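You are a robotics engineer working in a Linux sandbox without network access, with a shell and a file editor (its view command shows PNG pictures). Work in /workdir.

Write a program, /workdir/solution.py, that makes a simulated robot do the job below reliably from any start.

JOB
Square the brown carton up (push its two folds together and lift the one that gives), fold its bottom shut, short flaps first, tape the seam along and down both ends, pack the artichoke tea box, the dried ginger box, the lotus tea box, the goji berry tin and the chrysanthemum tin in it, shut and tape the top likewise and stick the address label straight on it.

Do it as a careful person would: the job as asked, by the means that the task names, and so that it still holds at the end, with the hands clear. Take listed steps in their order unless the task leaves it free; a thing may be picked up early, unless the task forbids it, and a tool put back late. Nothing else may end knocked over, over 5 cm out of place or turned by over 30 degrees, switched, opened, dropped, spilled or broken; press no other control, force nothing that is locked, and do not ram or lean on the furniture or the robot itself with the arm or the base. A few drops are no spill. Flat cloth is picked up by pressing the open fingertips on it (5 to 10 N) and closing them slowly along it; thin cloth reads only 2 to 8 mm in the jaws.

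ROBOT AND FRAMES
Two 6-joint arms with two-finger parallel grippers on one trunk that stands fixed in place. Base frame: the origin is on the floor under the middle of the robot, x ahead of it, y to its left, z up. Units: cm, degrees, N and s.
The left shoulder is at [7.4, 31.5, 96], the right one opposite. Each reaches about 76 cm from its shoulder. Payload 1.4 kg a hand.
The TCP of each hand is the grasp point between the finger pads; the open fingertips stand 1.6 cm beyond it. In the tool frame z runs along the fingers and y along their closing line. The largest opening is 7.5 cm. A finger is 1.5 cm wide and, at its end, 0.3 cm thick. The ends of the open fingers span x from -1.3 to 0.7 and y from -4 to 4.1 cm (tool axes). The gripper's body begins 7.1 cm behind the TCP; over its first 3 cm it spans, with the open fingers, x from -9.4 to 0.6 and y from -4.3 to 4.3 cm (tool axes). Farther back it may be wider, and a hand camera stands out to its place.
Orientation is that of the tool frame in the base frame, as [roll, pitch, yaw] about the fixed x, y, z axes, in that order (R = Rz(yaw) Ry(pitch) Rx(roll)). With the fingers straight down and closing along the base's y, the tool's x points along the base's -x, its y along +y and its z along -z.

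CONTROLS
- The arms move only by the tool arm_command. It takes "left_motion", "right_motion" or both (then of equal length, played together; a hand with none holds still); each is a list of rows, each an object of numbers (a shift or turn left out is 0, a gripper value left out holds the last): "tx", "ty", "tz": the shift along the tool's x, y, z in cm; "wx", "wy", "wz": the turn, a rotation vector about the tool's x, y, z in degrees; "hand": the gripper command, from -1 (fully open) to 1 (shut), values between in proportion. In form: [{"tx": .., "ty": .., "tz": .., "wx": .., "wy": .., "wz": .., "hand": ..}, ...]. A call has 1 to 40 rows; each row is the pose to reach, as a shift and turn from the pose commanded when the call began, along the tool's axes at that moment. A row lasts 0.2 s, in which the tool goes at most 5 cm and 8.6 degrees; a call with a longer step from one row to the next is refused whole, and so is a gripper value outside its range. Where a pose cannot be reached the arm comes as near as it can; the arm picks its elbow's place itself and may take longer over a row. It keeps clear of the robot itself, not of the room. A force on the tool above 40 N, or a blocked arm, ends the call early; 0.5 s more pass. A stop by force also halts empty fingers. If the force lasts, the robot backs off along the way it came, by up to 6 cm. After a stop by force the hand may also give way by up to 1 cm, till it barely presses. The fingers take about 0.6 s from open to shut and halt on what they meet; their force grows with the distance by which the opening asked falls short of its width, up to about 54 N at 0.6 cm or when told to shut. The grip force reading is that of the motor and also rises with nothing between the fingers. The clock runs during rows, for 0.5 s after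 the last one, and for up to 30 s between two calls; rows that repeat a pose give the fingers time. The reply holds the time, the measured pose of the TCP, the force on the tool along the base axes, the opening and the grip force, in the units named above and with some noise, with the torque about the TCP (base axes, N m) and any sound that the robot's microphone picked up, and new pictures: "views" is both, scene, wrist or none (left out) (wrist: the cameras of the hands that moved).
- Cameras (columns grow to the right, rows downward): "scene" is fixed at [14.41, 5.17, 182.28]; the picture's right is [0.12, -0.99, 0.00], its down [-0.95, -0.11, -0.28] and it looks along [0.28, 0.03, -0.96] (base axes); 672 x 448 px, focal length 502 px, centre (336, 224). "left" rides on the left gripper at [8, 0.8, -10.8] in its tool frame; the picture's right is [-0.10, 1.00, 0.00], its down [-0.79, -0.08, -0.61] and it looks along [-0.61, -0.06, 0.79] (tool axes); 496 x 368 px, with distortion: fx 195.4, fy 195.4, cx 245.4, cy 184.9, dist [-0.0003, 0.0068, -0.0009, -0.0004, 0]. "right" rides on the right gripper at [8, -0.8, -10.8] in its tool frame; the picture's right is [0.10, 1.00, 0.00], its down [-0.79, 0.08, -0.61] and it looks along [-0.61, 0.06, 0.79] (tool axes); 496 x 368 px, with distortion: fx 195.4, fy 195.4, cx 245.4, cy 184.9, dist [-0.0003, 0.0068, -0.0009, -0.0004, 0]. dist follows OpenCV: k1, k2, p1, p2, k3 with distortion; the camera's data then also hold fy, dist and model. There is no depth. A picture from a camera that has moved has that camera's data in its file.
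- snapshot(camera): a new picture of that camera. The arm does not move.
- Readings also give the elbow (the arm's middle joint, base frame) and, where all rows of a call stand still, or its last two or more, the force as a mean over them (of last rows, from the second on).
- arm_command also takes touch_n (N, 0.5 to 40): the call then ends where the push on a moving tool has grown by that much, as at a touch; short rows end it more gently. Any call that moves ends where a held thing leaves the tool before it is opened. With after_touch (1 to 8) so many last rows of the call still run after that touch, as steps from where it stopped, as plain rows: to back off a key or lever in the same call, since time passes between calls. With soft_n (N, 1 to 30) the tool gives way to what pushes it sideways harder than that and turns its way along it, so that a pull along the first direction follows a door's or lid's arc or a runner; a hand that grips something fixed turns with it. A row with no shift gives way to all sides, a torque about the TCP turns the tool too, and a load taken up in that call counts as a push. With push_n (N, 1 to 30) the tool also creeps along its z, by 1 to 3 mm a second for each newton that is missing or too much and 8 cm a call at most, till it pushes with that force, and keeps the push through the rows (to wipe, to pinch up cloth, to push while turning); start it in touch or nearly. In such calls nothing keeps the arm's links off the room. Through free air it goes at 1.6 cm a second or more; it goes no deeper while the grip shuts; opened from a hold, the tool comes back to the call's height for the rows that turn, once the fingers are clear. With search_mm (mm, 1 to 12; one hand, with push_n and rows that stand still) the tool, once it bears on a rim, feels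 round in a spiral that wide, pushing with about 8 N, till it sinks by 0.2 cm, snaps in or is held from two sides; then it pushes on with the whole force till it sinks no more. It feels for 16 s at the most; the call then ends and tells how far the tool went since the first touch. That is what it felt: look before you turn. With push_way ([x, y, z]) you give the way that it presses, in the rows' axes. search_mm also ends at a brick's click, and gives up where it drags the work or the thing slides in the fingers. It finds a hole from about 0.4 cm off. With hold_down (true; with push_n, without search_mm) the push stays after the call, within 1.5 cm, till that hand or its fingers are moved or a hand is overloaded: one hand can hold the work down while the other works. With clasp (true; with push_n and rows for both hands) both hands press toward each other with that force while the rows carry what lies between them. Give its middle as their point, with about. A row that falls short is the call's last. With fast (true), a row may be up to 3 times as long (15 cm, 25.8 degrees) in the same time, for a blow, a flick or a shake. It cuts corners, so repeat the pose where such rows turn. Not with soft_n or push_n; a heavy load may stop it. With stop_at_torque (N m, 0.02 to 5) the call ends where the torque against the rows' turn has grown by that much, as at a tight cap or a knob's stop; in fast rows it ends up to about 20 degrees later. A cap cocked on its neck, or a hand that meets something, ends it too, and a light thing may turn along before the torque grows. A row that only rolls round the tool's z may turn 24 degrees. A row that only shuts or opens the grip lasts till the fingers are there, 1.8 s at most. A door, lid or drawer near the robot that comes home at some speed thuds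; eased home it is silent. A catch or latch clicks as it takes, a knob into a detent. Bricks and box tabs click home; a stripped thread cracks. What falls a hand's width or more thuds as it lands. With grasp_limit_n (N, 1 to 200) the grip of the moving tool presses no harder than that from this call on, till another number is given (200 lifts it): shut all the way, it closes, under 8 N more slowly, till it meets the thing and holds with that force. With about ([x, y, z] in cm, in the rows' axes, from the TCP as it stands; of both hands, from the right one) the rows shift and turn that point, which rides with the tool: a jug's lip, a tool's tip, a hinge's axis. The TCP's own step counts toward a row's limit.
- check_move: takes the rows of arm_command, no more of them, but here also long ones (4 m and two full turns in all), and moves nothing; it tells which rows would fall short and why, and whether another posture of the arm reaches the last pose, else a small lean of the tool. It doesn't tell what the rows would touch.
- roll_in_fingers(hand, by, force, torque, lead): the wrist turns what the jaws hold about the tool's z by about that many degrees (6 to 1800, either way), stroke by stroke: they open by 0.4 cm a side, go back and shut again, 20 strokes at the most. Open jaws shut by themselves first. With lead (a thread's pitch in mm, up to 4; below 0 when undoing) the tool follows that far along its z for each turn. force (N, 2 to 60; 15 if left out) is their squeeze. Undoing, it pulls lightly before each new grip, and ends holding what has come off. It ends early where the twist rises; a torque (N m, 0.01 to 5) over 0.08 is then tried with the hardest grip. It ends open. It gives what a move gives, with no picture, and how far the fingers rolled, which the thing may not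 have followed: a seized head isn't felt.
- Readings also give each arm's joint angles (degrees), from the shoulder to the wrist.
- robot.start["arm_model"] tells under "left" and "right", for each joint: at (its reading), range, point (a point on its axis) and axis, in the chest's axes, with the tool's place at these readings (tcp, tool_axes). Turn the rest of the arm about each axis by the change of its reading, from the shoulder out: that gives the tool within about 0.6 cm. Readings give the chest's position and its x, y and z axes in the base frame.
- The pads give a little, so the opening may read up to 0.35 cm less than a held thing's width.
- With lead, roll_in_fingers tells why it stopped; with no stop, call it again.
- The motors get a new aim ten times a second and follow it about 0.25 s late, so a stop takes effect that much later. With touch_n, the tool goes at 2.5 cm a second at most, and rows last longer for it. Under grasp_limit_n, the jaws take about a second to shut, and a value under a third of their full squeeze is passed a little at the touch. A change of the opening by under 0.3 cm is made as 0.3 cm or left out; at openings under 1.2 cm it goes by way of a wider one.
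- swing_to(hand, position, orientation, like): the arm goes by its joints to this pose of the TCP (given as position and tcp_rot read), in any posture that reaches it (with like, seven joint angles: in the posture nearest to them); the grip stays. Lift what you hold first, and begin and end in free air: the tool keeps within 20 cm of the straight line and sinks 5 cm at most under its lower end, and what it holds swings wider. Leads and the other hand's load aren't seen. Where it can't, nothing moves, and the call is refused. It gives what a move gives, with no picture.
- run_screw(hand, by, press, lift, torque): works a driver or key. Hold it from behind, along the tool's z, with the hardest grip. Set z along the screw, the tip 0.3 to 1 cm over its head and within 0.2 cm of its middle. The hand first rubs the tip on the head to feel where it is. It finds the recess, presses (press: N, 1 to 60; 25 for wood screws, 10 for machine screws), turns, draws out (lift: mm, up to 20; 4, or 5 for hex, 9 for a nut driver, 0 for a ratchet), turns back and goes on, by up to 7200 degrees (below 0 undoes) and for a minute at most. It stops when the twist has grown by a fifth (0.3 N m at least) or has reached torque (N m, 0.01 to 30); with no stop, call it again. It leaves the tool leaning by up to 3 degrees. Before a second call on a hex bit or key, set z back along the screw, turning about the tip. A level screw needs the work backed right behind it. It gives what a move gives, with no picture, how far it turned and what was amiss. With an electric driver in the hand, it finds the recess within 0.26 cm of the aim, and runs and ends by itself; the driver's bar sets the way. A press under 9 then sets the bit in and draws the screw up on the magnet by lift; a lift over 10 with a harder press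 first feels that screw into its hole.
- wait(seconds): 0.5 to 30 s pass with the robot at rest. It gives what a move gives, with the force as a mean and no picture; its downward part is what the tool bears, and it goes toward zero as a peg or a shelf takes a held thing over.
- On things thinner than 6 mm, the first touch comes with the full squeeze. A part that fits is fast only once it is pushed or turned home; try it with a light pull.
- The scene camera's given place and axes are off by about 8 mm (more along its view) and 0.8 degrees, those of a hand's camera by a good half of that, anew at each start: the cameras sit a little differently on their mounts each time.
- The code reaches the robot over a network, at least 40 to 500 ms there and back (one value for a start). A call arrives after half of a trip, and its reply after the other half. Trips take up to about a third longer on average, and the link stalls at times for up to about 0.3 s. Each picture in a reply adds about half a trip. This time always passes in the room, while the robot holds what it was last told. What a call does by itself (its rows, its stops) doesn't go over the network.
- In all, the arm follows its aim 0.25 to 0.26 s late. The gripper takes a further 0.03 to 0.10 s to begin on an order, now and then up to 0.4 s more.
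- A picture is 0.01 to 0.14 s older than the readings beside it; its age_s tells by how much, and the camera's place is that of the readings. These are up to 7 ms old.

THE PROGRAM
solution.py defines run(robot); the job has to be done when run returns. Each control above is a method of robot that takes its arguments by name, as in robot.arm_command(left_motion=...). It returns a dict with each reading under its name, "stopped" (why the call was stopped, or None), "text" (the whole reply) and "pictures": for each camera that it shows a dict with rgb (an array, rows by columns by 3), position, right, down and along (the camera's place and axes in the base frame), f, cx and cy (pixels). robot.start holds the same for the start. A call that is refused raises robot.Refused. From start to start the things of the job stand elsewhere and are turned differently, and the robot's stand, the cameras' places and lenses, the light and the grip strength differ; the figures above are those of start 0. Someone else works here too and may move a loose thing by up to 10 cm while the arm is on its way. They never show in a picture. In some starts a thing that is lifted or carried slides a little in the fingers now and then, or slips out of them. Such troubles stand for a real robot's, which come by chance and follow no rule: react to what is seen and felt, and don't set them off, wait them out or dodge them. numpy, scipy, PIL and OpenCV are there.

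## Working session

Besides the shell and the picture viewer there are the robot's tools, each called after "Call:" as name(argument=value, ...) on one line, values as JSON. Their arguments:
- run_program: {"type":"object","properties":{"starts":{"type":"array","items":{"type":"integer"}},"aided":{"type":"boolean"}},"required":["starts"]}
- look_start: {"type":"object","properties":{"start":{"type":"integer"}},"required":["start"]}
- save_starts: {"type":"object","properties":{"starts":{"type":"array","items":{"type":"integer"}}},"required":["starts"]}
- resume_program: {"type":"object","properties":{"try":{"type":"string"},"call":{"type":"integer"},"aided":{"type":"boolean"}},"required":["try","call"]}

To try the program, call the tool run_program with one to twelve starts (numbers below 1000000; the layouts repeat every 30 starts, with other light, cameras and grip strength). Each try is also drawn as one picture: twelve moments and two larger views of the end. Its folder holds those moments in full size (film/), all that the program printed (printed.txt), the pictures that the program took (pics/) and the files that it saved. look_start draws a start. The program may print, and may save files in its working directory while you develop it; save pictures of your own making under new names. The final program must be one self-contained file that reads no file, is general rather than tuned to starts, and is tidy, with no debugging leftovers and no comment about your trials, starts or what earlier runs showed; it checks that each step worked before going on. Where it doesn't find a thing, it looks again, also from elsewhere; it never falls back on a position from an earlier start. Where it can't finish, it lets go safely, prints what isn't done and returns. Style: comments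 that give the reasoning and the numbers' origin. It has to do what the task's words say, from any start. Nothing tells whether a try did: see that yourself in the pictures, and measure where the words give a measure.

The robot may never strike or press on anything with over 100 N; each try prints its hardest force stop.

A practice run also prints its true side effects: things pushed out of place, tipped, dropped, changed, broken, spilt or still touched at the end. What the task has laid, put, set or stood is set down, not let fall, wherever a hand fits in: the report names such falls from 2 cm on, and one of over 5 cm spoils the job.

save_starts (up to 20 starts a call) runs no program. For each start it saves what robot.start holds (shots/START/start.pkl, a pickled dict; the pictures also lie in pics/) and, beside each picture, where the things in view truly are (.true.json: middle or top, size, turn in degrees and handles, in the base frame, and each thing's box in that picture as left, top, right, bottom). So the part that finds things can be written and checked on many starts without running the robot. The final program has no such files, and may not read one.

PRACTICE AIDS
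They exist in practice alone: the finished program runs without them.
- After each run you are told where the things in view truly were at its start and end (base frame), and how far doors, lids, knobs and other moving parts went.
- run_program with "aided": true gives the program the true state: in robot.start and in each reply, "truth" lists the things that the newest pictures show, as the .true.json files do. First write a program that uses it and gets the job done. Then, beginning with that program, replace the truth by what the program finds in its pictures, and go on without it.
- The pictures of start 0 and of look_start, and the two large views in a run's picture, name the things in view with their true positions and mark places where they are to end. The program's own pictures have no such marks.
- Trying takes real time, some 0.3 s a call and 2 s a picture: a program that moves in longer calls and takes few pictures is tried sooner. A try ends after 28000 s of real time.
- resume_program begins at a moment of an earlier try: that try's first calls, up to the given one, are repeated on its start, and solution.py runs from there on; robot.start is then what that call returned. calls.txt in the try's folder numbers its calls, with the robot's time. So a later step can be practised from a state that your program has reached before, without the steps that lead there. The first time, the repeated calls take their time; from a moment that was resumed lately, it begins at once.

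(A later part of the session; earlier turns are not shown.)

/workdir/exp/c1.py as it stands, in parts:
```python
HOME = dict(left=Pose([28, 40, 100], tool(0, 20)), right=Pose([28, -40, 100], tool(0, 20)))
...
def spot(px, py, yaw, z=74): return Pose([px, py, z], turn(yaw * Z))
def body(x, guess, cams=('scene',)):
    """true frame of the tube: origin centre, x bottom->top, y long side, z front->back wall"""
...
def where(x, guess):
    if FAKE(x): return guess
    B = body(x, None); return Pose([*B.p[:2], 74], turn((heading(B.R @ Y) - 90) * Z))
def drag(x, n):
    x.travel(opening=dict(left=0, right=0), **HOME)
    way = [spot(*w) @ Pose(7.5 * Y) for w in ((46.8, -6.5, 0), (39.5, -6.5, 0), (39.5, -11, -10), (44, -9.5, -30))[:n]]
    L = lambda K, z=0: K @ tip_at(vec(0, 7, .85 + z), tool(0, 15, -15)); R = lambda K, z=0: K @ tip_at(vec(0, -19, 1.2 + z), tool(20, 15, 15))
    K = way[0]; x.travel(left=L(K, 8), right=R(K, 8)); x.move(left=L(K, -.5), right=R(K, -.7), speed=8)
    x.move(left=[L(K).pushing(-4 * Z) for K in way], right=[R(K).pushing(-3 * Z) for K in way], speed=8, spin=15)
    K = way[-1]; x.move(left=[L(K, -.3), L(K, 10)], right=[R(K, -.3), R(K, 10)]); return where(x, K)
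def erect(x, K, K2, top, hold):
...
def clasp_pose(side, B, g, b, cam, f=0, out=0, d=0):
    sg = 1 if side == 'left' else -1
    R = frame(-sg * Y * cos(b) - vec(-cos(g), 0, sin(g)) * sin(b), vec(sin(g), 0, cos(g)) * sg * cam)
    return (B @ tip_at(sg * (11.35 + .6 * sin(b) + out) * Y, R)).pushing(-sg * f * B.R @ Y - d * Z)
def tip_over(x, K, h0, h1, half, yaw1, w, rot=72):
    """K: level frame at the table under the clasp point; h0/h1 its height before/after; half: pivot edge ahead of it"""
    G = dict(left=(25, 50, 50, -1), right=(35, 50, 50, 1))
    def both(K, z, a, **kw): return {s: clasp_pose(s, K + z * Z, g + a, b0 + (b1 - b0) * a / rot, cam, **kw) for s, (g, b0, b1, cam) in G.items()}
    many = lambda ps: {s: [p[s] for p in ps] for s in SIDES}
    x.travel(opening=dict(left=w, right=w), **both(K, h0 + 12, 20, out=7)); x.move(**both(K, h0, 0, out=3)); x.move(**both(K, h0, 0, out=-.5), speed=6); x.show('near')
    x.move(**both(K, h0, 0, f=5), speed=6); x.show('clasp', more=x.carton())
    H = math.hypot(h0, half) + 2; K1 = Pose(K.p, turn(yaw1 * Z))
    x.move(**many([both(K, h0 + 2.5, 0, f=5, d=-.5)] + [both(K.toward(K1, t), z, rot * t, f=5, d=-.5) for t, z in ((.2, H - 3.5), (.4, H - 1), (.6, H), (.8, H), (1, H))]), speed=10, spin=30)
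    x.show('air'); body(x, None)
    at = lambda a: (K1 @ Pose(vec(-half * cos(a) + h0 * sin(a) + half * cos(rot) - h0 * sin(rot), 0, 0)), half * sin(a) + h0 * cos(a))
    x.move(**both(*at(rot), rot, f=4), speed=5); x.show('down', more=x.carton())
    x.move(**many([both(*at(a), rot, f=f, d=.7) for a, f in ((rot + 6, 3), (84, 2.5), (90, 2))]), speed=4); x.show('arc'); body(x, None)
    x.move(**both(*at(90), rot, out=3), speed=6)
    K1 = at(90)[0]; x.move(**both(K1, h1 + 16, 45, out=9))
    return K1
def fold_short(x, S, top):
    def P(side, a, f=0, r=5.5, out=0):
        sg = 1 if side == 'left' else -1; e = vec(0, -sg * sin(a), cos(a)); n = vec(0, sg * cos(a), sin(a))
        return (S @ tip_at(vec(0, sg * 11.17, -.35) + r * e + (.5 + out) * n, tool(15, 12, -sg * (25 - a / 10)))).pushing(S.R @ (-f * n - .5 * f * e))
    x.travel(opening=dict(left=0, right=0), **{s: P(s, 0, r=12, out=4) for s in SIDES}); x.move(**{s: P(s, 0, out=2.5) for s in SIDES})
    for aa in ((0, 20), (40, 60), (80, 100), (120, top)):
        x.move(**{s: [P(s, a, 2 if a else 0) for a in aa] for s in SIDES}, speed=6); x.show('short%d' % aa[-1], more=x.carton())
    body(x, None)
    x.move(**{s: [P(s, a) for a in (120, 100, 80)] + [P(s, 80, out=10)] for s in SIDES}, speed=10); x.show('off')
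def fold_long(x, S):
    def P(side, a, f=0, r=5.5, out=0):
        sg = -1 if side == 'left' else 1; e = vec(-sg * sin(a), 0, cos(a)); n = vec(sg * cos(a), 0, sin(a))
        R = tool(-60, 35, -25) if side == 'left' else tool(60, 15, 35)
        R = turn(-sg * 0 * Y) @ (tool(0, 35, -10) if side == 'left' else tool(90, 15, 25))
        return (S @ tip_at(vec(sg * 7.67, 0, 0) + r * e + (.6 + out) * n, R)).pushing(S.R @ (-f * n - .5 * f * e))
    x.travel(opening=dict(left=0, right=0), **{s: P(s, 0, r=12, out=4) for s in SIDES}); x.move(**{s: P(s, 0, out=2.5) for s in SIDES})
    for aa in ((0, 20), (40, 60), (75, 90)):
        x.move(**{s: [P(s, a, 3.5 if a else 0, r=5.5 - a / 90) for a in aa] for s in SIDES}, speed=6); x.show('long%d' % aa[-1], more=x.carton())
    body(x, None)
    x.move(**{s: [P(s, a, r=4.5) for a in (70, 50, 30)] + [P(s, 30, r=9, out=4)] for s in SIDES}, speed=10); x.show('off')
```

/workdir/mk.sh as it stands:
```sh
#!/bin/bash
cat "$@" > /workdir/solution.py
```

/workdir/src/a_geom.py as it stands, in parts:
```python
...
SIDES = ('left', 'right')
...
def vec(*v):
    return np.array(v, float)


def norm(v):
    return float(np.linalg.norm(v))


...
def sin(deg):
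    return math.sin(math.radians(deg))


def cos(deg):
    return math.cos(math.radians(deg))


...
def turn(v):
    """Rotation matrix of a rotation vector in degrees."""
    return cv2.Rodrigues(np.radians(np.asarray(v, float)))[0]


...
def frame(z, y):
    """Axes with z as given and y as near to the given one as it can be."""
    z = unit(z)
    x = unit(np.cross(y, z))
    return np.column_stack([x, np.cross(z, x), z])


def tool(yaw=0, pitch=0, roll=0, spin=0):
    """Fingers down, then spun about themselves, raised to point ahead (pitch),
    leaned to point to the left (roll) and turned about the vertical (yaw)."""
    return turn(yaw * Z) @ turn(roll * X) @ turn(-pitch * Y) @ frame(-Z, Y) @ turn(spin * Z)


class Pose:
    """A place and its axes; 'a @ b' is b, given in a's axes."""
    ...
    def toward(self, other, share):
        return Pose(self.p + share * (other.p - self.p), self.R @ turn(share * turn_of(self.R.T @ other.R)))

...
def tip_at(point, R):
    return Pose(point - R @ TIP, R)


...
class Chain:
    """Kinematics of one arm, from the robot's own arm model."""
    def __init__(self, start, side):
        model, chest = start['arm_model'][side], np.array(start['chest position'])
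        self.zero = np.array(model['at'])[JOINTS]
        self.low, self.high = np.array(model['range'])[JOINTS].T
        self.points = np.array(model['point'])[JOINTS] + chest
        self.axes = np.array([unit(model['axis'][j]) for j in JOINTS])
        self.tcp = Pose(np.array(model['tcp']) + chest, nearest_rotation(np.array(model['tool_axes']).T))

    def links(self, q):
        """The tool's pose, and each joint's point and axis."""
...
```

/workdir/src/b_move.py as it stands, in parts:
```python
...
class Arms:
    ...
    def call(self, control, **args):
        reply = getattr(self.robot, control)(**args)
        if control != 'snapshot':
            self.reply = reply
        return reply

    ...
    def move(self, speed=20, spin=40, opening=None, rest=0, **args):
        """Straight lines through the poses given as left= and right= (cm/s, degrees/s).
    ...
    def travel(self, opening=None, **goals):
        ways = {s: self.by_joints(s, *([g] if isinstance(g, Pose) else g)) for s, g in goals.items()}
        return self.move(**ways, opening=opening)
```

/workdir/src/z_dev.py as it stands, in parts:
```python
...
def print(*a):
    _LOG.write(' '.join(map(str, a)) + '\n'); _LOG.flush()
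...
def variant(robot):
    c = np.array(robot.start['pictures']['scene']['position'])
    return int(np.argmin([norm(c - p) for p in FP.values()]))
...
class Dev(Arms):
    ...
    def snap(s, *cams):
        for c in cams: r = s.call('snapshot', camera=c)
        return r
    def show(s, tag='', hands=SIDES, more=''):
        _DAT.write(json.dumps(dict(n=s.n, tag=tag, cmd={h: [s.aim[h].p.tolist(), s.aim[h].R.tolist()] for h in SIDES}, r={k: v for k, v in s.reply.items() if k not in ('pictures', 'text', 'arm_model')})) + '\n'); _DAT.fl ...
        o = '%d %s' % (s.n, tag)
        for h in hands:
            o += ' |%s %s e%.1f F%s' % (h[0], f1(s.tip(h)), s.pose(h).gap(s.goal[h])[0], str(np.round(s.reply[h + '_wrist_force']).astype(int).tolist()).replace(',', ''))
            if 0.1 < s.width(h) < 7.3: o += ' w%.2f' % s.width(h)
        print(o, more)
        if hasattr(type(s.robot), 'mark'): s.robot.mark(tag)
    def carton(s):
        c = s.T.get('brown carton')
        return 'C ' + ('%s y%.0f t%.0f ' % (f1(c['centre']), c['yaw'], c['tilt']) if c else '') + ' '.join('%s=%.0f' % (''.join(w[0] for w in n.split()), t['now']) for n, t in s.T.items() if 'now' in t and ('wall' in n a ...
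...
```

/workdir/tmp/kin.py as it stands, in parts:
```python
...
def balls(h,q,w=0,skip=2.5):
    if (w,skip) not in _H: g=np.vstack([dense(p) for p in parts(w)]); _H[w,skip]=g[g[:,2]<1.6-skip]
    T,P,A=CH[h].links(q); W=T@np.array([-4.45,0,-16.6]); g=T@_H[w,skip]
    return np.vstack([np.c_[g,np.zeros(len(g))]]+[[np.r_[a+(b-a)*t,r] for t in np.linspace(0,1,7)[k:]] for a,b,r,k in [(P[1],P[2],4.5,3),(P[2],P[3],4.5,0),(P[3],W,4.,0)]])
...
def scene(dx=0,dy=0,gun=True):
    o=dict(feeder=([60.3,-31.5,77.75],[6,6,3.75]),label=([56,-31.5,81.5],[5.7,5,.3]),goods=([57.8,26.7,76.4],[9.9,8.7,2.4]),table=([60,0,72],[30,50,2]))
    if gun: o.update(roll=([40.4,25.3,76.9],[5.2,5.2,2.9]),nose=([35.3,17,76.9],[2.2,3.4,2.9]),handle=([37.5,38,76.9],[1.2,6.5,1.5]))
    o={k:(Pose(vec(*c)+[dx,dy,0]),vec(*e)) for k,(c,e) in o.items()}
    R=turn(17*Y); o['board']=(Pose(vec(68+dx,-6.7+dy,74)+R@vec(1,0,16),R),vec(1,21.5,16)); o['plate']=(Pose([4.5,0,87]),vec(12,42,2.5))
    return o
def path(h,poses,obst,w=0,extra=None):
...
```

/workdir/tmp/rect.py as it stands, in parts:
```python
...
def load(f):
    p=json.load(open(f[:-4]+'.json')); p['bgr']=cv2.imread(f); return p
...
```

View /workdir/tmp/a.png

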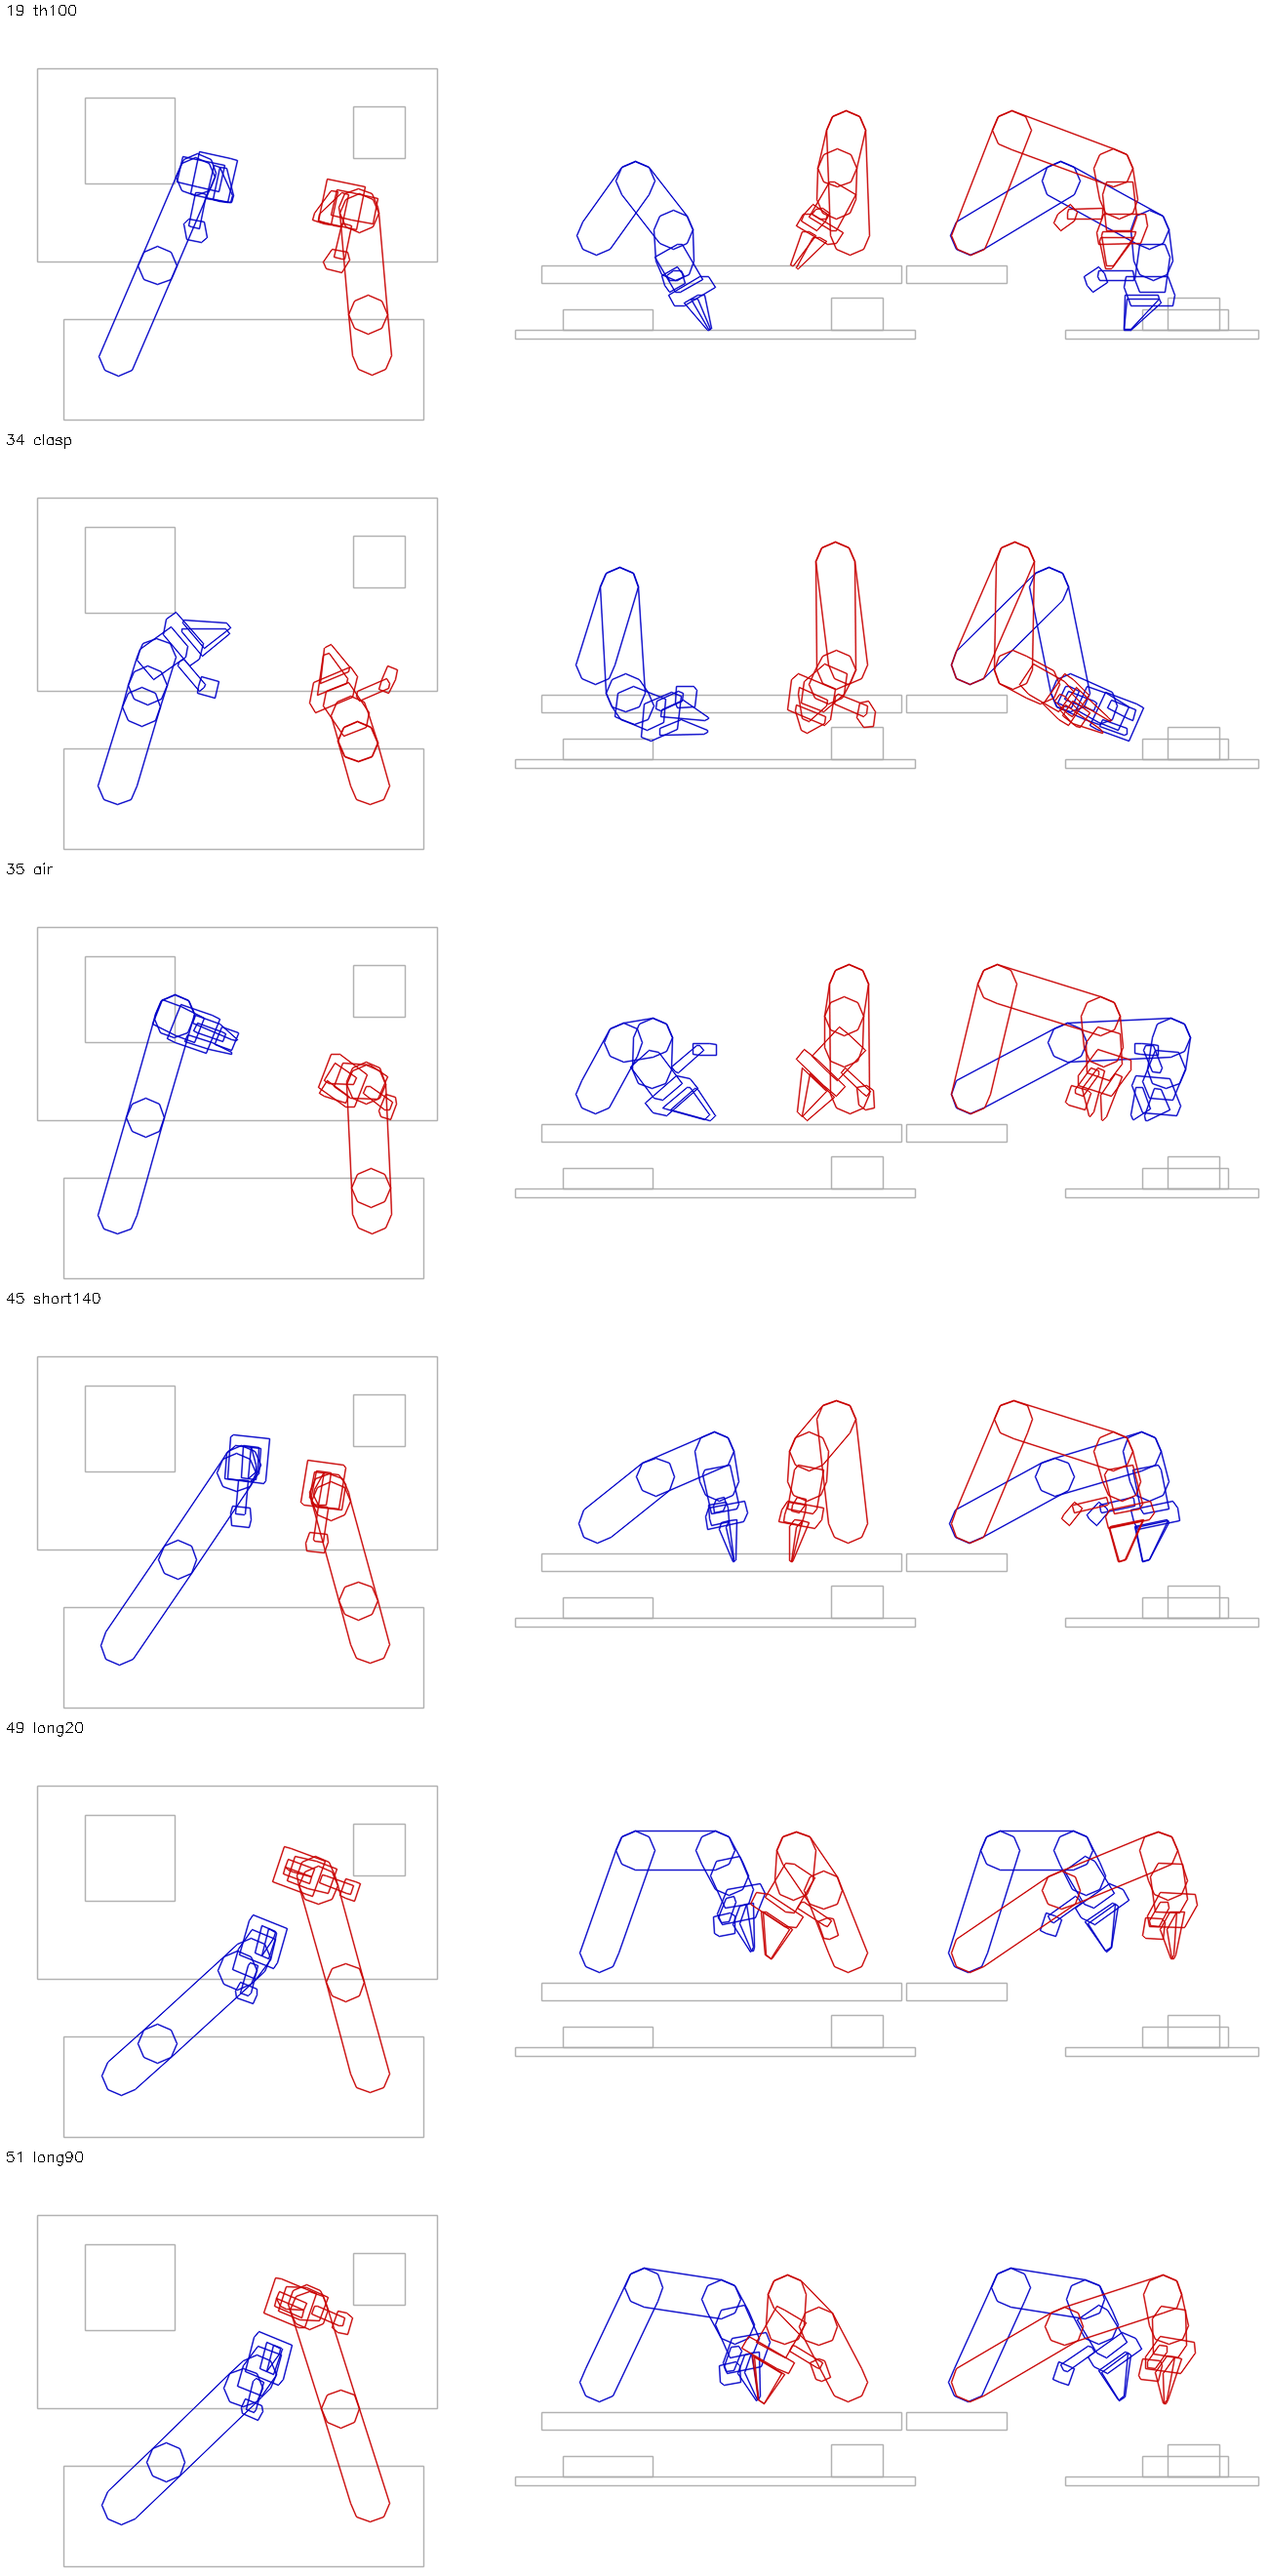

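```bash
cd /workdir; cat > tmp/s2.py <<'EOF'
from kin import *
import sys
def clasp(h,c,yaw,g,b,cam,out=0):
    sg=1 if h=='left' else -1; t=vec(-cos(g),0,sin(g)); z=-sg*Y*cos(b)-t*sin(b); y=vec(sin(g),0,cos(g))*sg*cam
    return Pose(c,turn(yaw*Z))@tip_at(sg*(11.6+out)*Y,frame(z,y))
rot=int(sys.argv[1])
for yaw0,yaw1 in((0,0),(-10,-10),(-20,-20)):
  for h in SIDES:
    res=[]
    for g0,b0,b1,cam in itertools.product((20,30,40,50),(40,52),(30,42,54),(1,-1)):
        M=[]
        for dx,dy,x in((0,0,43),(-10,10,39),(5,-5,46)):
                c=lambda z,d=0:vec(x+d,-8+dy,z)
                P=[clasp(h,c(94,-2),yaw0,g0+10,b0,cam,3),clasp(h,c(85,-2),yaw0,g0,b0,cam,2),clasp(h,c(85,-2),yaw0,g0,b0,cam)]+[clasp(h,c(z,-2-2*t),yaw0+(yaw1-yaw0)*t,g0+rot*t,b0+(b1-b0)*t,cam) for t,z in((0,87),(.3,89),(.6,91),(1,90))]+[clasp(h,c(84.5,3),yaw1,g0+rot,b1,cam),clasp(h,c(84.5,3),yaw1,g0+rot,b1,cam,3)]
                m,w,Q=path(h,P,scene(dx,dy),2); M.append((min(m/4,w[0],(60-abs(np.diff(Q,axis=0)).max())/10 if len(Q)>1 else -9),round(m),w))
                if M[-1][0]<-1: break
        res.append((min(M),(g0,b0,b1,cam)))
    res.sort(reverse=True); print(yaw0,yaw1,h,*['%s %d %.1f %s;'%(p,r[1],float(r[2][0]),r[2][1]) for r,p in res[:4]])
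EOF
cd tmp; (python3 s2.py 55 > o1 &  python3 s2.py 65 > o2; wait); cat o1; echo; cat o2
```

```text
0 0 left (50, 52, 42, 1) 16 5.4 goods; (50, 40, 42, 1) 15 3.6 roll; (50, 52, 30, 1) 28 1.1 roll; (50, 40, 30, 1) 28 1.1 roll;
0 0 right (40, 40, 42, -1) 17 1.2 label; (40, 40, 54, -1) 14 3.0 label; (40, 52, 54, 1) 10 5.5 label; (40, 52, 42, 1) 10 2.7 label;
-10 -10 left (40, 40, 54, -1) 12 1.6 roll; (40, 40, 42, -1) 12 1.6 roll; (40, 40, 30, -1) 11 1.6 goods; (40, 52, 54, -1) 25 3.6 goods;
-10 -10 right (50, 52, 54, 1) 15 6.9 label; (50, 52, 42, 1) 15 6.6 label; (50, 52, 30, 1) 14 1.4 label; (50, 40, 54, 1) 8 5.0 label;
-20 -20 left (20, 40, 54, -1) 16 1.9 goods; (20, 40, 42, -1) 16 1.9 goods; (20, 52, 54, -1) 27 2.6 goods; (20, 52, 42, -1) 27 2.6 goods;
-20 -20 right (50, 52, 54, 1) 9 7.0 plate; (50, 52, 42, 1) 9 7.0 plate; (50, 52, 30, 1) 9 6.9 table; (50, 40, 54, 1) 5 5.8 plate;

0 0 left (50, 52, 30, 1) 25 1.0 roll; (50, 40, 30, 1) 25 1.0 roll; (40, 52, 42, 1) 7 5.4 goods; (40, 52, 30, 1) 7 2.1 goods;
0 0 right (30, 40, 54, -1) 11 2.8 plate; (30, 40, 42, -1) 11 1.2 label; (30, 52, 54, -1) 10 1.5 plate; (30, 52, 42, -1) 10 1.2 label;
-10 -10 left (30, 40, 54, -1) 25 1.7 goods; (30, 40, 42, -1) 22 1.7 goods; (30, 40, 30, -1) 15 1.6 goods; (30, 52, 54, -1) 21 3.0 goods;
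-10 -10 right (40, 52, 54, 1) 6 5.8 plate; (40, 52, 42, 1) 6 5.8 plate; (40, 52, 30, 1) 6 5.8 plate; (40, 40, 54, 1) 2 2.9 plate;
-20 -20 left (20, 52, 54, -1) 0 -9.0 reach7; (20, 52, 42, 1) 0 -9.0 reach7; (20, 52, 30, 1) 0 -9.0 reach7; (20, 40, 54, -1) 0 -9.0 reach7;
-20 -20 right (50, 52, 54, 1) 9 7.0 plate; (50, 52, 42, 1) 9 7.0 plate; (50, 52, 30, 1) 9 6.8 table; (50, 40, 54, 1) 5 5.8 plate;
```

```bash
cd /workdir; python3 - <<'EOF'
import re
s=open('exp/c1.py').read()
a=s.index('def tip_over'); b=s.index('def fold_short')
s=s[:a]+'''def tip_over(x, E, back, up, end, w, rot, g0=(35, 47), air=True):
    """E: level frame on the pivot edge; the clasp point lies back and up from it; end: where the edge is to come down"""
    G = dict(left=(g0[0], 52, -1), right=(g0[1], 52, 1))
    def both(E, a, turned=None, **kw):
        B = E @ Pose(turn(a * Y) @ vec(-back, 0, up))
        return {s: clasp_pose(s, B, g + (a if turned is None else turned), b, cam, **kw) for s, (g, b, cam) in G.items()}
    many = lambda ps: {s: [p[s] for p in ps] for s in SIDES}
    x.travel(opening=dict(left=w, right=w), **both(E + 11 * Z, 0, 15, out=4)); x.move(**both(E, 0, out=2.5)); x.move(**both(E, 0, out=-.5), speed=6); x.show('near')
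    x.move(**both(E, 0, f=5), speed=6); x.show('clasp', more=x.carton())
    x.move(**many([both(E.toward(end, t) + 1.5 * Z, rot * t, f=5, d=-.5) for t in (0, .2, .4, .6, .8, 1)]), speed=10, spin=30)
    x.show('air'); body(x, None)
    x.move(**both(end, rot, f=4), speed=5); x.move(**both(end, rot, f=3), opening=dict(left=0, right=0), rest=3); x.show('down', more=x.carton())
    x.move(**many([both(end, a, rot, f=2.5, d=1.2) for a in np.linspace(rot, 90, 5)]), speed=4); x.show('arc'); body(x, None)
    x.move(**many([both(end, 90, rot, out=3), both(end + 16 * Z, 90, rot - 10, out=6)]), speed=12)
'''+s[b:]
open('exp/c1.py','w').write(s)
EOF
cat > exp/e10.py <<'EOF'
def main(robot):
    x = Dev(robot); V = variant(robot); K = drag(x, 3)
    top, hold, back, up, rot = {0: (140, 0, 10.55, 11.85, 58), 2: (135, 8, 12.55, 11, 65), 3: (147, 0, 11.5, 10.5, 62)}[V]
    K = erect(x, K, spot(41, -8, -10), top, hold)
    x.travel(right=Pose([27, -32, 100], tool(55, 25))); x.snap('left'); K = where(x, K); x.call('wait', seconds=3); x.show('rest', [], x.carton())
    K1 = spot(42, -8, -10)
    tip_over(x, K @ Pose(12.55 * X), back, up, K1 @ Pose(-7.85 * X), 3, rot); K = where(x, K1); S = K + 17.6 * Z
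    fold_short(x, S, top); K = where(x, K); S = K + 17.6 * Z
    fold_long(x, S); K = where(x, K)
    x.travel(**HOME); x.snap('scene')
EOF
./mk.sh src/a_geom.py src/b_move.py src/z_dev.py exp/c1.py exp/e10.py; python3 tmp/fake.py 29,89,119
```

```text
== 29 t=104 calls 54
>> 7  CLEAR left table=-0.9 right table=-0.9 <8 touch |l (42>
>> 39  right hand out of reach row 8 0.7 q[ -6.  24.  69.  88.  52. -85.] CLEAR right joint=-1.0 <42 short20 |l >
>> 46  CLEAR left joint=1.6 <46 off |l (43.>
>> 47  right hand out of reach row 11 2.8 q[ 17.  46.  33.  81.  68. -56.] <49 long20 |l (>
>> 51  right hand out of reach row 0 0.4 q[ 22.  64.  12.  88.  64. -57.] CLEAR right joint=-1.0 <51 long90 |l (>
>> 53  right hand out of reach row 0 1.5 q[ 17.  57.  10.  88.  65. -55.] right jump [-4. 60. -1.  0.  1.  1.] CLEAR right table=-18.9 right plate= <>
== 89 t=114 calls 55
>> 7  CLEAR left table=-0.9 right table=-0.9 <8 touch |l (42>
>> 40  right hand out of reach row 5 1.4 q[ -5.  32.  69.  88.  51. -84.] CLEAR left joint=-1.0 right joint=-1.0 <43 short20 |l >
>> 48  right hand out of reach row 11 2.8 q[ 17.  46.  33.  81.  68. -56.] <50 long20 |l (>
>> 52  right hand out of reach row 0 0.9 q[ 22.  65.  11.  88.  64. -57.] CLEAR right joint=-1.0 <52 long90 |l (>
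>> 54  right hand out of reach row 0 1.5 q[ 17.  57.  10.  88.  65. -55.] right jump [-4. 60. -1.  0.  1.  1.] CLEAR right table=-18.9 right plate= <>
== 119 t=105 calls 54
>> 7  CLEAR left table=-0.9 right table=-0.9 <8 touch |l (42>
>> 39  right hand out of reach row 7 1.8 q[ -6.  25.  70.  88.  51. -85.] CLEAR right joint=-1.0 <42 short20 |l >
>> 46  CLEAR left joint=1.3 <46 off |l (43.>
>> 47  right hand out of reach row 11 2.8 q[ 17.  46.  33.  81.  68. -56.] <49 long20 |l (>
>> 51  right hand out of reach row 0 0.9 q[ 22.  64.  11.  88.  64. -57.] CLEAR right joint=-1.0 arms=2.0 <51 long90 |l (>
>> 53  right hand out of reach row 0 1.5 q[ 17.  57.  10.  88.  65. -55.] right jump [-4. 60. -1.  0.  1.  1.] CLEAR right table=-18.9 right plate= <>
```

```bash
cd /workdir; cat > tmp/s3.py <<'EOF'
from kin import *
from scipy.spatial.distance import cdist
yaw=-35
def P(h,S,a,R,r=5.5,out=0):
    sg=-1 if h=='left' else 1; e=vec(-sg*sin(a),0,cos(a)); n=vec(sg*cos(a),0,sin(a))
    return S@tip_at(vec(sg*7.67,0,0)+r*e+(.6+out)*n,R)
SS=[(Pose([x,-8+dy,z],turn(yaw*Z)),dx,dy) for dx,dy,x in((0,0,42),(-10,10,39),(5,-5,45)) for z in(91.6,84.5)]
best={}
for h in SIDES:
    res=[]
    for y,p,r in itertools.product((-90,-60,-30,0,30) if h=='left' else (30,60,90,120),(20,30,40,50),(-30,-15,0,15,30)):
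        R=tool(y,p,r); sg=-1 if h=='left' else 1
        if -sg*R[0,2]<-.05: continue
        M=[];B=[]
        for S,dx,dy in SS:
            m,w,Q=path(h,[P(h,S,0,R,10,3),P(h,S,0,R),P(h,S,50,R),P(h,S,90,R,4.5)],scene(dx,dy),0,lambda i:dict(c=(S+[0,0,-5],vec(7.8,11.3,5)))); M.append((min(m/4,w[0]+2),round(m),w))
            if M[-1][0]<2: break
            B.append(balls(h,Q[-1]))
        else: res.append((min(M),(y,p,r),B[0],B[1]))
    best[h]=res; print(h,len(res))
o=[]
for a in best['left']:
    for b in best['right']:
        d=min((cdist(a[k][:,:3],b[k][:,:3])-a[k][:,3:]-b[k][:,3]).min() for k in(2,)); o.append((min(d,a[0][0],b[0][0]),round(d,1),a[1],a[0][1:],b[1],b[0][1:]))
o.sort(reverse=True)
for r in o[:8]: print(*r[1:])
EOF
cd tmp; time python3 s3.py | sed 's/np.float64//g'
```

```text
left 55
right 10
7.3 (0, 40, -30) (38, ((2.4), 'c')) (60, 40, 30) (35, ((2.4), 'c'))
7.0 (30, 30, -30) (37, ((2.9), 'c')) (60, 40, 30) (35, ((2.4), 'c'))
6.8 (30, 20, -30) (38, ((3.2), 'c')) (60, 40, 30) (35, ((2.4), 'c'))
6.8 (-90, 30, 30) (25, ((2.9), 'c')) (90, 50, 15) (25, ((2.4), 'c'))
6.7 (-30, 50, -15) (40, ((2.4), 'c')) (60, 40, 30) (35, ((2.4), 'c'))
6.7 (-60, 40, 30) (30, ((2.4), 'c')) (90, 50, 15) (25, ((2.4), 'c'))
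6.5 (-60, 50, 15) (38, ((2.4), 'c')) (60, 40, 30) (35, ((2.4), 'c'))
6.3 (-90, 30, 30) (25, ((2.9), 'c')) (60, 40, 30) (35, ((2.4), 'c'))
real	0m8.962s
user	0m8.448s
sys	0m0.624s
```

```bash
cd /workdir; python3 - <<'EOF'
s=open('exp/c1.py').read()
s=s.replace('''        R = tool(-60, 35, -25) if side == 'left' else tool(60, 15, 35)
        R = turn(-sg * 0 * Y) @ (tool(0, 35, -10) if side == 'left' else tool(90, 15, 25))
''','''        R = tool(35, 40, -30) if side == 'left' else tool(95, 40, 30)
''')
s=s.replace('''    x.move(**many([both(end, 90, rot, out=3), both(end + 16 * Z, 90, rot - 10, out=6)]), speed=12)
''','''    last = end @ Pose(7.85 * X) @ Pose(R=turn(swing * Z)) @ Pose(-7.85 * X); G['left'] = (G['left'][0] - 25, 52, -1)
    x.move(**many([both(end, 90, rot - 10, f=3)] + [both(end.toward(last, t), 90, rot - 10, f=3, d=-.3) for t in (.5, 1)]), speed=8, spin=25); x.show('swing')
    x.move(**many([both(last, 90, rot - 10, out=3), both(last + 18 * Z, 90, rot - 25, out=5)]), speed=12)
''').replace('air=True','swing=-25')
s=s.replace("tool(15, 12, -sg * (25 - a / 10))","tool(20, 15, -sg * (25 - a / 10))")
s=s.replace("def fold_long(x, S):","def fold_long(x, S):\n    x.travel(left=Pose([33, 15, 105], tool(0, 40, -30)), right=Pose([40, -30, 105], tool(40, 40, 20)))")
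open('exp/c1.py','w').write(s)
EOF
sed -i 's/K = where(x, K1)/K = where(x, spot(42, -8, -35))/' exp/e10.py
./mk.sh src/a_geom.py src/b_move.py src/z_dev.py exp/c1.py exp/e10.py; python3 tmp/fake.py 29,89,119
```

```text
== 29 t=122 calls 56
>> 7  CLEAR left table=-0.9 right table=-0.9 <8 touch |l (42>
>> 41  left hand out of reach row 8 1.6 q[20. 50. 26. 80. 66. 15.] <43 short20 |l >
>> 47  left hand out of reach row 5 2.7 q[33. 55. 19. 85. 79. 23.] CLEAR left joint=1.6 <47 off |l (46.>
>> 49  right jump [  1.  18. -35.   9.  -0.  -0.] right hand out of reach row 5 2.8 q[  3.  61.   2.  88.  42. -42.] CLEAR right joint=-1.0 <51 long20 |l (>
>> 51  right hand out of reach row 0 3.2 q[  6.  72.   2.  88.  42. -41.] right jump [ 0. 46.  0.  0. -1. -3.] CLEAR right table=-15.4 right plate= <51 long20 |l (>
>> 55  right hand out of reach row 2 0.6 q[  3. 103.   9.  88.  47. -39.] CLEAR right table=-18.7 right plate=-2.5 right feeder=-6.3 right label=-4 <>
== 89 t=168 calls 57
>> 7  CLEAR left table=-0.9 right table=-0.9 <8 touch |l (42>
>> 41  left hand out of reach row 7 0.2 q[12. 68. 11. 84. 41. 62.] CLEAR left joint=1.2 <44 short20 |l >
>> 44  left hand out of reach row 0 2.2 q[23. 70.  2. 88. 68. 15.] left jump [ 1. 48.  0.  0.  0. -0.] CLEAR left table=-17.4 left plate=-2.9 left  <44 short20 |l >
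>> 49  left hand out of reach row 3 0.2 q[ 30. 102.   5.  88.  79.  23.] CLEAR left table=-18.3 left plate=-3.1 left goods=-0.9 left roll=-2.4 left <52 long20 |l (>
>> 50  left hand out of reach row 4 1.8 q[ 28. 101.   2.  88.  87.  38.] right jump [  1.  18. -35.   9.  -0.  -0.] CLEAR left table=-19.5 left pla <52 long20 |l (>
>> 51  left hand out of reach row 0 4.5 q[ 51. 118.   2.  88. 104.  58.] right jump [-0. 48.  0.  0. -1. -4.] CLEAR left table=-19.5 left plate=-4. <52 long20 |l (>
>> 55  left hand out of reach row 0 2.3 q[ 48. 118.   2.  88. 103.  54.] CLEAR left table=-19.4 left plate=-4.2 left joint=-1.0 right table=-14.1 r <55 off |l (29.>
>> 56  left hand out of reach row 3 0.6 q[ 38. 103.   9.  88. 101.  43.] CLEAR left table=-18.9 left plate=-3.2 left goods=-6.8 left roll=-4.2 left <>
== 119 t=123 calls 56
>> 7  CLEAR left table=-0.9 right table=-0.9 <8 touch |l (42>
>> 41  left hand out of reach row 8 1.7 q[20. 50. 25. 80. 66. 15.] <43 short20 |l >
>> 49  right jump [  1.  18. -35.   9.  -0.  -0.] right hand out of reach row 5 2.8 q[  3.  61.   2.  88.  42. -42.] CLEAR right joint=-1.0 <51 long20 |l (>
>> 51  right hand out of reach row 0 3.1 q[  5.  72.   2.  88.  42. -41.] right jump [ 0. 46.  0.  0. -1. -3.] CLEAR right table=-15.5 right plate= <51 long20 |l (>
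>> 55  right hand out of reach row 2 0.6 q[  3. 103.   9.  88.  47. -39.] CLEAR right table=-18.7 right plate=-2.5 right feeder=-6.3 right label=-4 <>
```

```bash
cd /workdir; python3 - <<'EOF'
import json,glob,numpy as np,pickle
for n in range(30):
    T={}
    for f in glob.glob('shots/%d/pics/*.true.json'%n):
        for t in json.load(open(f))['things']: T[t['name']]=t
    g=lambda k:('%4.0f%4.0f%5.0f'%(*T[k]['centre'][:2],T[k]['yaw']) if k in T else ' '*13)
    G=[T[k]['centre'][:2] for k in T if k.endswith((' box',' tin'))]
    w=T.get('water cooler cool paddle')
    print('%2d'%n,'gun',g('red tape gun'),'|C',g('brown carton'),'|F',g('label feeder'),'|goods%d'%len(G),np.mean(G,0).round() if G else '', (np.array(w['pivot'][:2])-[64.6,59.5]).round(1) if w else '', w['axis'][:2] if w else '')
exec(open('src/a_geom.py').read())
c=Chain(pickle.load(open('shots/29/start.pkl','rb')),'left')
for j3 in (2,6,10,14,20,30,40):
    T,P,A=c.links(vec(0,60,j3,0,90,0)); print(j3,round(norm(P[3]-P[1]),1),round(norm(T@vec(-4.45,0,-16.6)-P[1]),1),end='; ')
print(P.round(1),T.p)
EOF
```

```text
 0 gun   39  34  -90 |C   45   4  -79 |F   58 -31  -77 |goods5 [58. 32.]  
 1 gun   34  34  -90 |C   37   4  -75 |F   49 -31 -127 |goods5 [53. 31.]  
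 2 gun               |C   42   1  -90 |F               |goods5 [53. 29.]  
 3 gun   34  29  -90 |C   42   1  -90 |F   55 -32  -90 |goods5 [53. 27.] [-5.  0.] [0.0, -1.0]
 4 gun               |C   33   0  -82 |F               |goods5 [48. 26.]  
 5 gun               |C   38   4  -80 |F               |goods5 [53. 32.]  
 6 gun               |C   36   7  -83 |F               |goods5 [48. 37.]  
 7 gun               |C   31   0  -84 |F               |goods5 [48. 27.]  
 8 gun   39  34  -90 |C   47   6  -90 |F   58 -26  -74 |goods5 [58. 32.]  
 9 gun               |C   42  -1  -78 |F               |goods5 [58. 27.]  
10 gun   39  34  -90 |C   47   6  -90 |F               |goods5 [58. 32.]  
11 gun   39  39  -90 |C   44  10  -81 |F               |goods5 [58. 37.]  
12 gun   39  29  -90 |C   47   1  -90 |F               |goods5 [58. 27.]  
13 gun               |C   32   5  -83 |F               |goods5 [48. 31.]  
14 gun               |C   41   5  -88 |F               |goods5 [58. 32.]  
15 gun   34  29  -90 |C   40   0  -84 |F   50 -36  -66 |goods5 [53. 27.] [-5.  0.] [0.0, -1.0]
16 gun   39  39  -90 |C   47  11  -90 |F   60 -22  -90 |goods5 [58. 37.]  
17 gun   34  25  -90 |C   42  -3  -88 |F   48 -37  -85 |goods5 [53. 22.] [-5. -5.] [0.0, -1.0]
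18 gun   44  29  -90 |C   48  -1  -85 |F   59 -36 -116 |goods5 [63. 27.] [5. 0.] [0.0, -1.0]
19 gun   39  30  -91 |C   42  -0  -81 |F   55 -34 -113 |goods5 [58. 26.]  
20 gun               |C   40  -3  -88 |F               |goods5 [53. 27.]  
21 gun               |C   36   4  -84 |F               |goods5 [48. 32.]  
22 gun   34  39  -90 |C   42  11  -90 |F   55 -22  -90 |goods5 [53. 37.]  
23 gun   34  29  -90 |C   41  -0  -75 |F   54 -31  -85 |goods5 [53. 26.] [-5.  0.] [0.0, -1.0]
24 gun   39  29  -90 |C               |F   58 -32  -94 |goods5 [58. 37.] [0. 0.] [0.0, -1.0]
25 gun               |C   46  -2  -71 |F               |goods5 [58. 27.]  
26 gun               |C   47   1  -90 |F               |goods5 [58. 27.]  
27 gun               |C   47   1  -90 |F               |goods5 [58. 27.]  
28 gun   39  29  -90 |C               |F               |goods5 [58. 27.]  
29 gun   39  29  -90 |C   47   1  -90 |F   60 -32  -90 |goods5 [58. 27.] [0. 0.] [0.0, -1.0]
2 51.4 58.7; 6 51.5 58.9; 10 51.6 58.9; 14 51.6 58.9; 20 51.6 58.7; 30 51.1 58.1; 40 50.3 57.0; [[  6.   30.   91.9]
 [  8.   30.   96. ]
 [ 30.9  30.  109.2]
 [ 56.1  30.  110.9]
 [ 64.   30.  113.5]
 [ 66.8  30.  109. ]] [ 78.96009679  29.98624044 102.35781917]
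```

```bash
cd /workdir; python3 - <<'EOF'
s=open('src/a_geom.py').read()
s=s.replace("""        self.points = np.array(model['point'])""","""        self.low[2] = 18  # the elbow is straight at 13 degrees; stay on one side of that
        self.points = np.array(model['point'])""")
open('src/a_geom.py','w').write(s)
s=open('exp/c1.py').read()
s=s.replace("both(last + 18 * Z, 90, rot - 25, out=5)","both(last + 10 * Z, 90, rot - 20, out=4)").replace('swing=-25','swing=-20')
s=s.replace("""    x.travel(opening=dict(left=0, right=0), **{s: P(s, 0, r=12, out=4) for s in SIDES}); x.move(**{s: P(s, 0, out=2.5) for s in SIDES})
    for aa in ((0, 20), (40, 60), (80""","""    x.move(opening=dict(left=0, right=0), **{s: P(s, 0, r=4.5, out=2) for s in SIDES})
    for aa in ((0, 20), (40, 60), (80""")
s=s.replace("+ [P(s, 80, out=10)] for s in SIDES}","+ [P(s, 80, out=7)] for s in SIDES}")
s=s.replace("    x.travel(left=Pose([33, 15, 105], tool(0, 40, -30)), right=Pose([40, -30, 105], tool(40, 40, 20)))\n","")
s=s.replace("""    x.travel(opening=dict(left=0, right=0), **{s: P(s, 0, r=12, out=4) for s in SIDES}); x.move(**{s: P(s, 0, out=2.5) for s in SIDES})""","""    e = S.R @ Y
    x.move(left=[P('left', 0, r=10, out=-4) + 10 * e, P('left', 0, r=9.5, out=2) + 6 * e], right=[P('right', 0, r=10, out=-6) - 14 * e, P('right', 0, r=9, out=2) - 12 * e])
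    x.move(**{s: P(s, 0, out=2) for s in SIDES})""")
s=s.replace("tool(95, 40, 30)","tool(90, 45, 15)").replace("P(s, 30, r=9, out=4)","P(s, 40, r=6, out=4)")
open('exp/c1.py','w').write(s)
EOF
sed -i 's/K1 = spot(42, -8, -10)/K1 = spot(41, -6, -10)/; s/spot(42, -8, -35)/spot(41, -6, -30)/' exp/e10.py
./mk.sh src/a_geom.py src/b_move.py src/z_dev.py exp/c1.py exp/e10.py; python3 tmp/fake.py 29,89,119
```

```text
== 29 t=86 calls 46
>> 7  CLEAR left table=-0.9 right table=-0.9 <8 touch |l (42>Traceback (most recent call last):
  File "/workdir/tmp/fake.py", line 81, in <module>
    try: S.run(f)
         ~~~~~^^^
  File "/workdir/solution.py", line 310, in run
    try: main(robot)
         ~~~~^^^^^^^
  File "/workdir/solution.py", line 418, in main
    fold_long(x, S); K = where(x, K)
    ~~~~~~~~~^^^^^^
  File "/workdir/solution.py", line 404, in fold_long
    x.move(left=[P('left', 0, r=10, out=-4) + 10 * e, P('left', 0, r=9.5, out=2) + 6 * e], right=[P('right', 0, r=10, out=-6) - 14 * e, P('right', 0, r=9, out=2) - 12 * e])
                                                                                                  ~~~~~~~~~~~~~~~~~~~~~~~~~~~~^~~~~~~~
TypeError: unsupported operand type(s) for -: 'Pose' and 'float'
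```

```bash
cd /workdir; sed -i 's/ - 14 \* e/ + -14 * e/; s/ - 12 \* e/ + -12 * e/' exp/c1.py
./mk.sh src/a_geom.py src/b_move.py src/z_dev.py exp/c1.py exp/e10.py; python3 tmp/fake.py 29,89,119
```

```text
== 29 t=100 calls 54
>> 7  CLEAR left table=-0.9 right table=-0.9 <8 touch |l (42>
== 89 t=110 calls 55
>> 7  CLEAR left table=-0.9 right table=-0.9 <8 touch |l (42>
== 119 t=102 calls 54
>> 7  CLEAR left table=-0.9 right table=-0.9 <8 touch |l (42>
```

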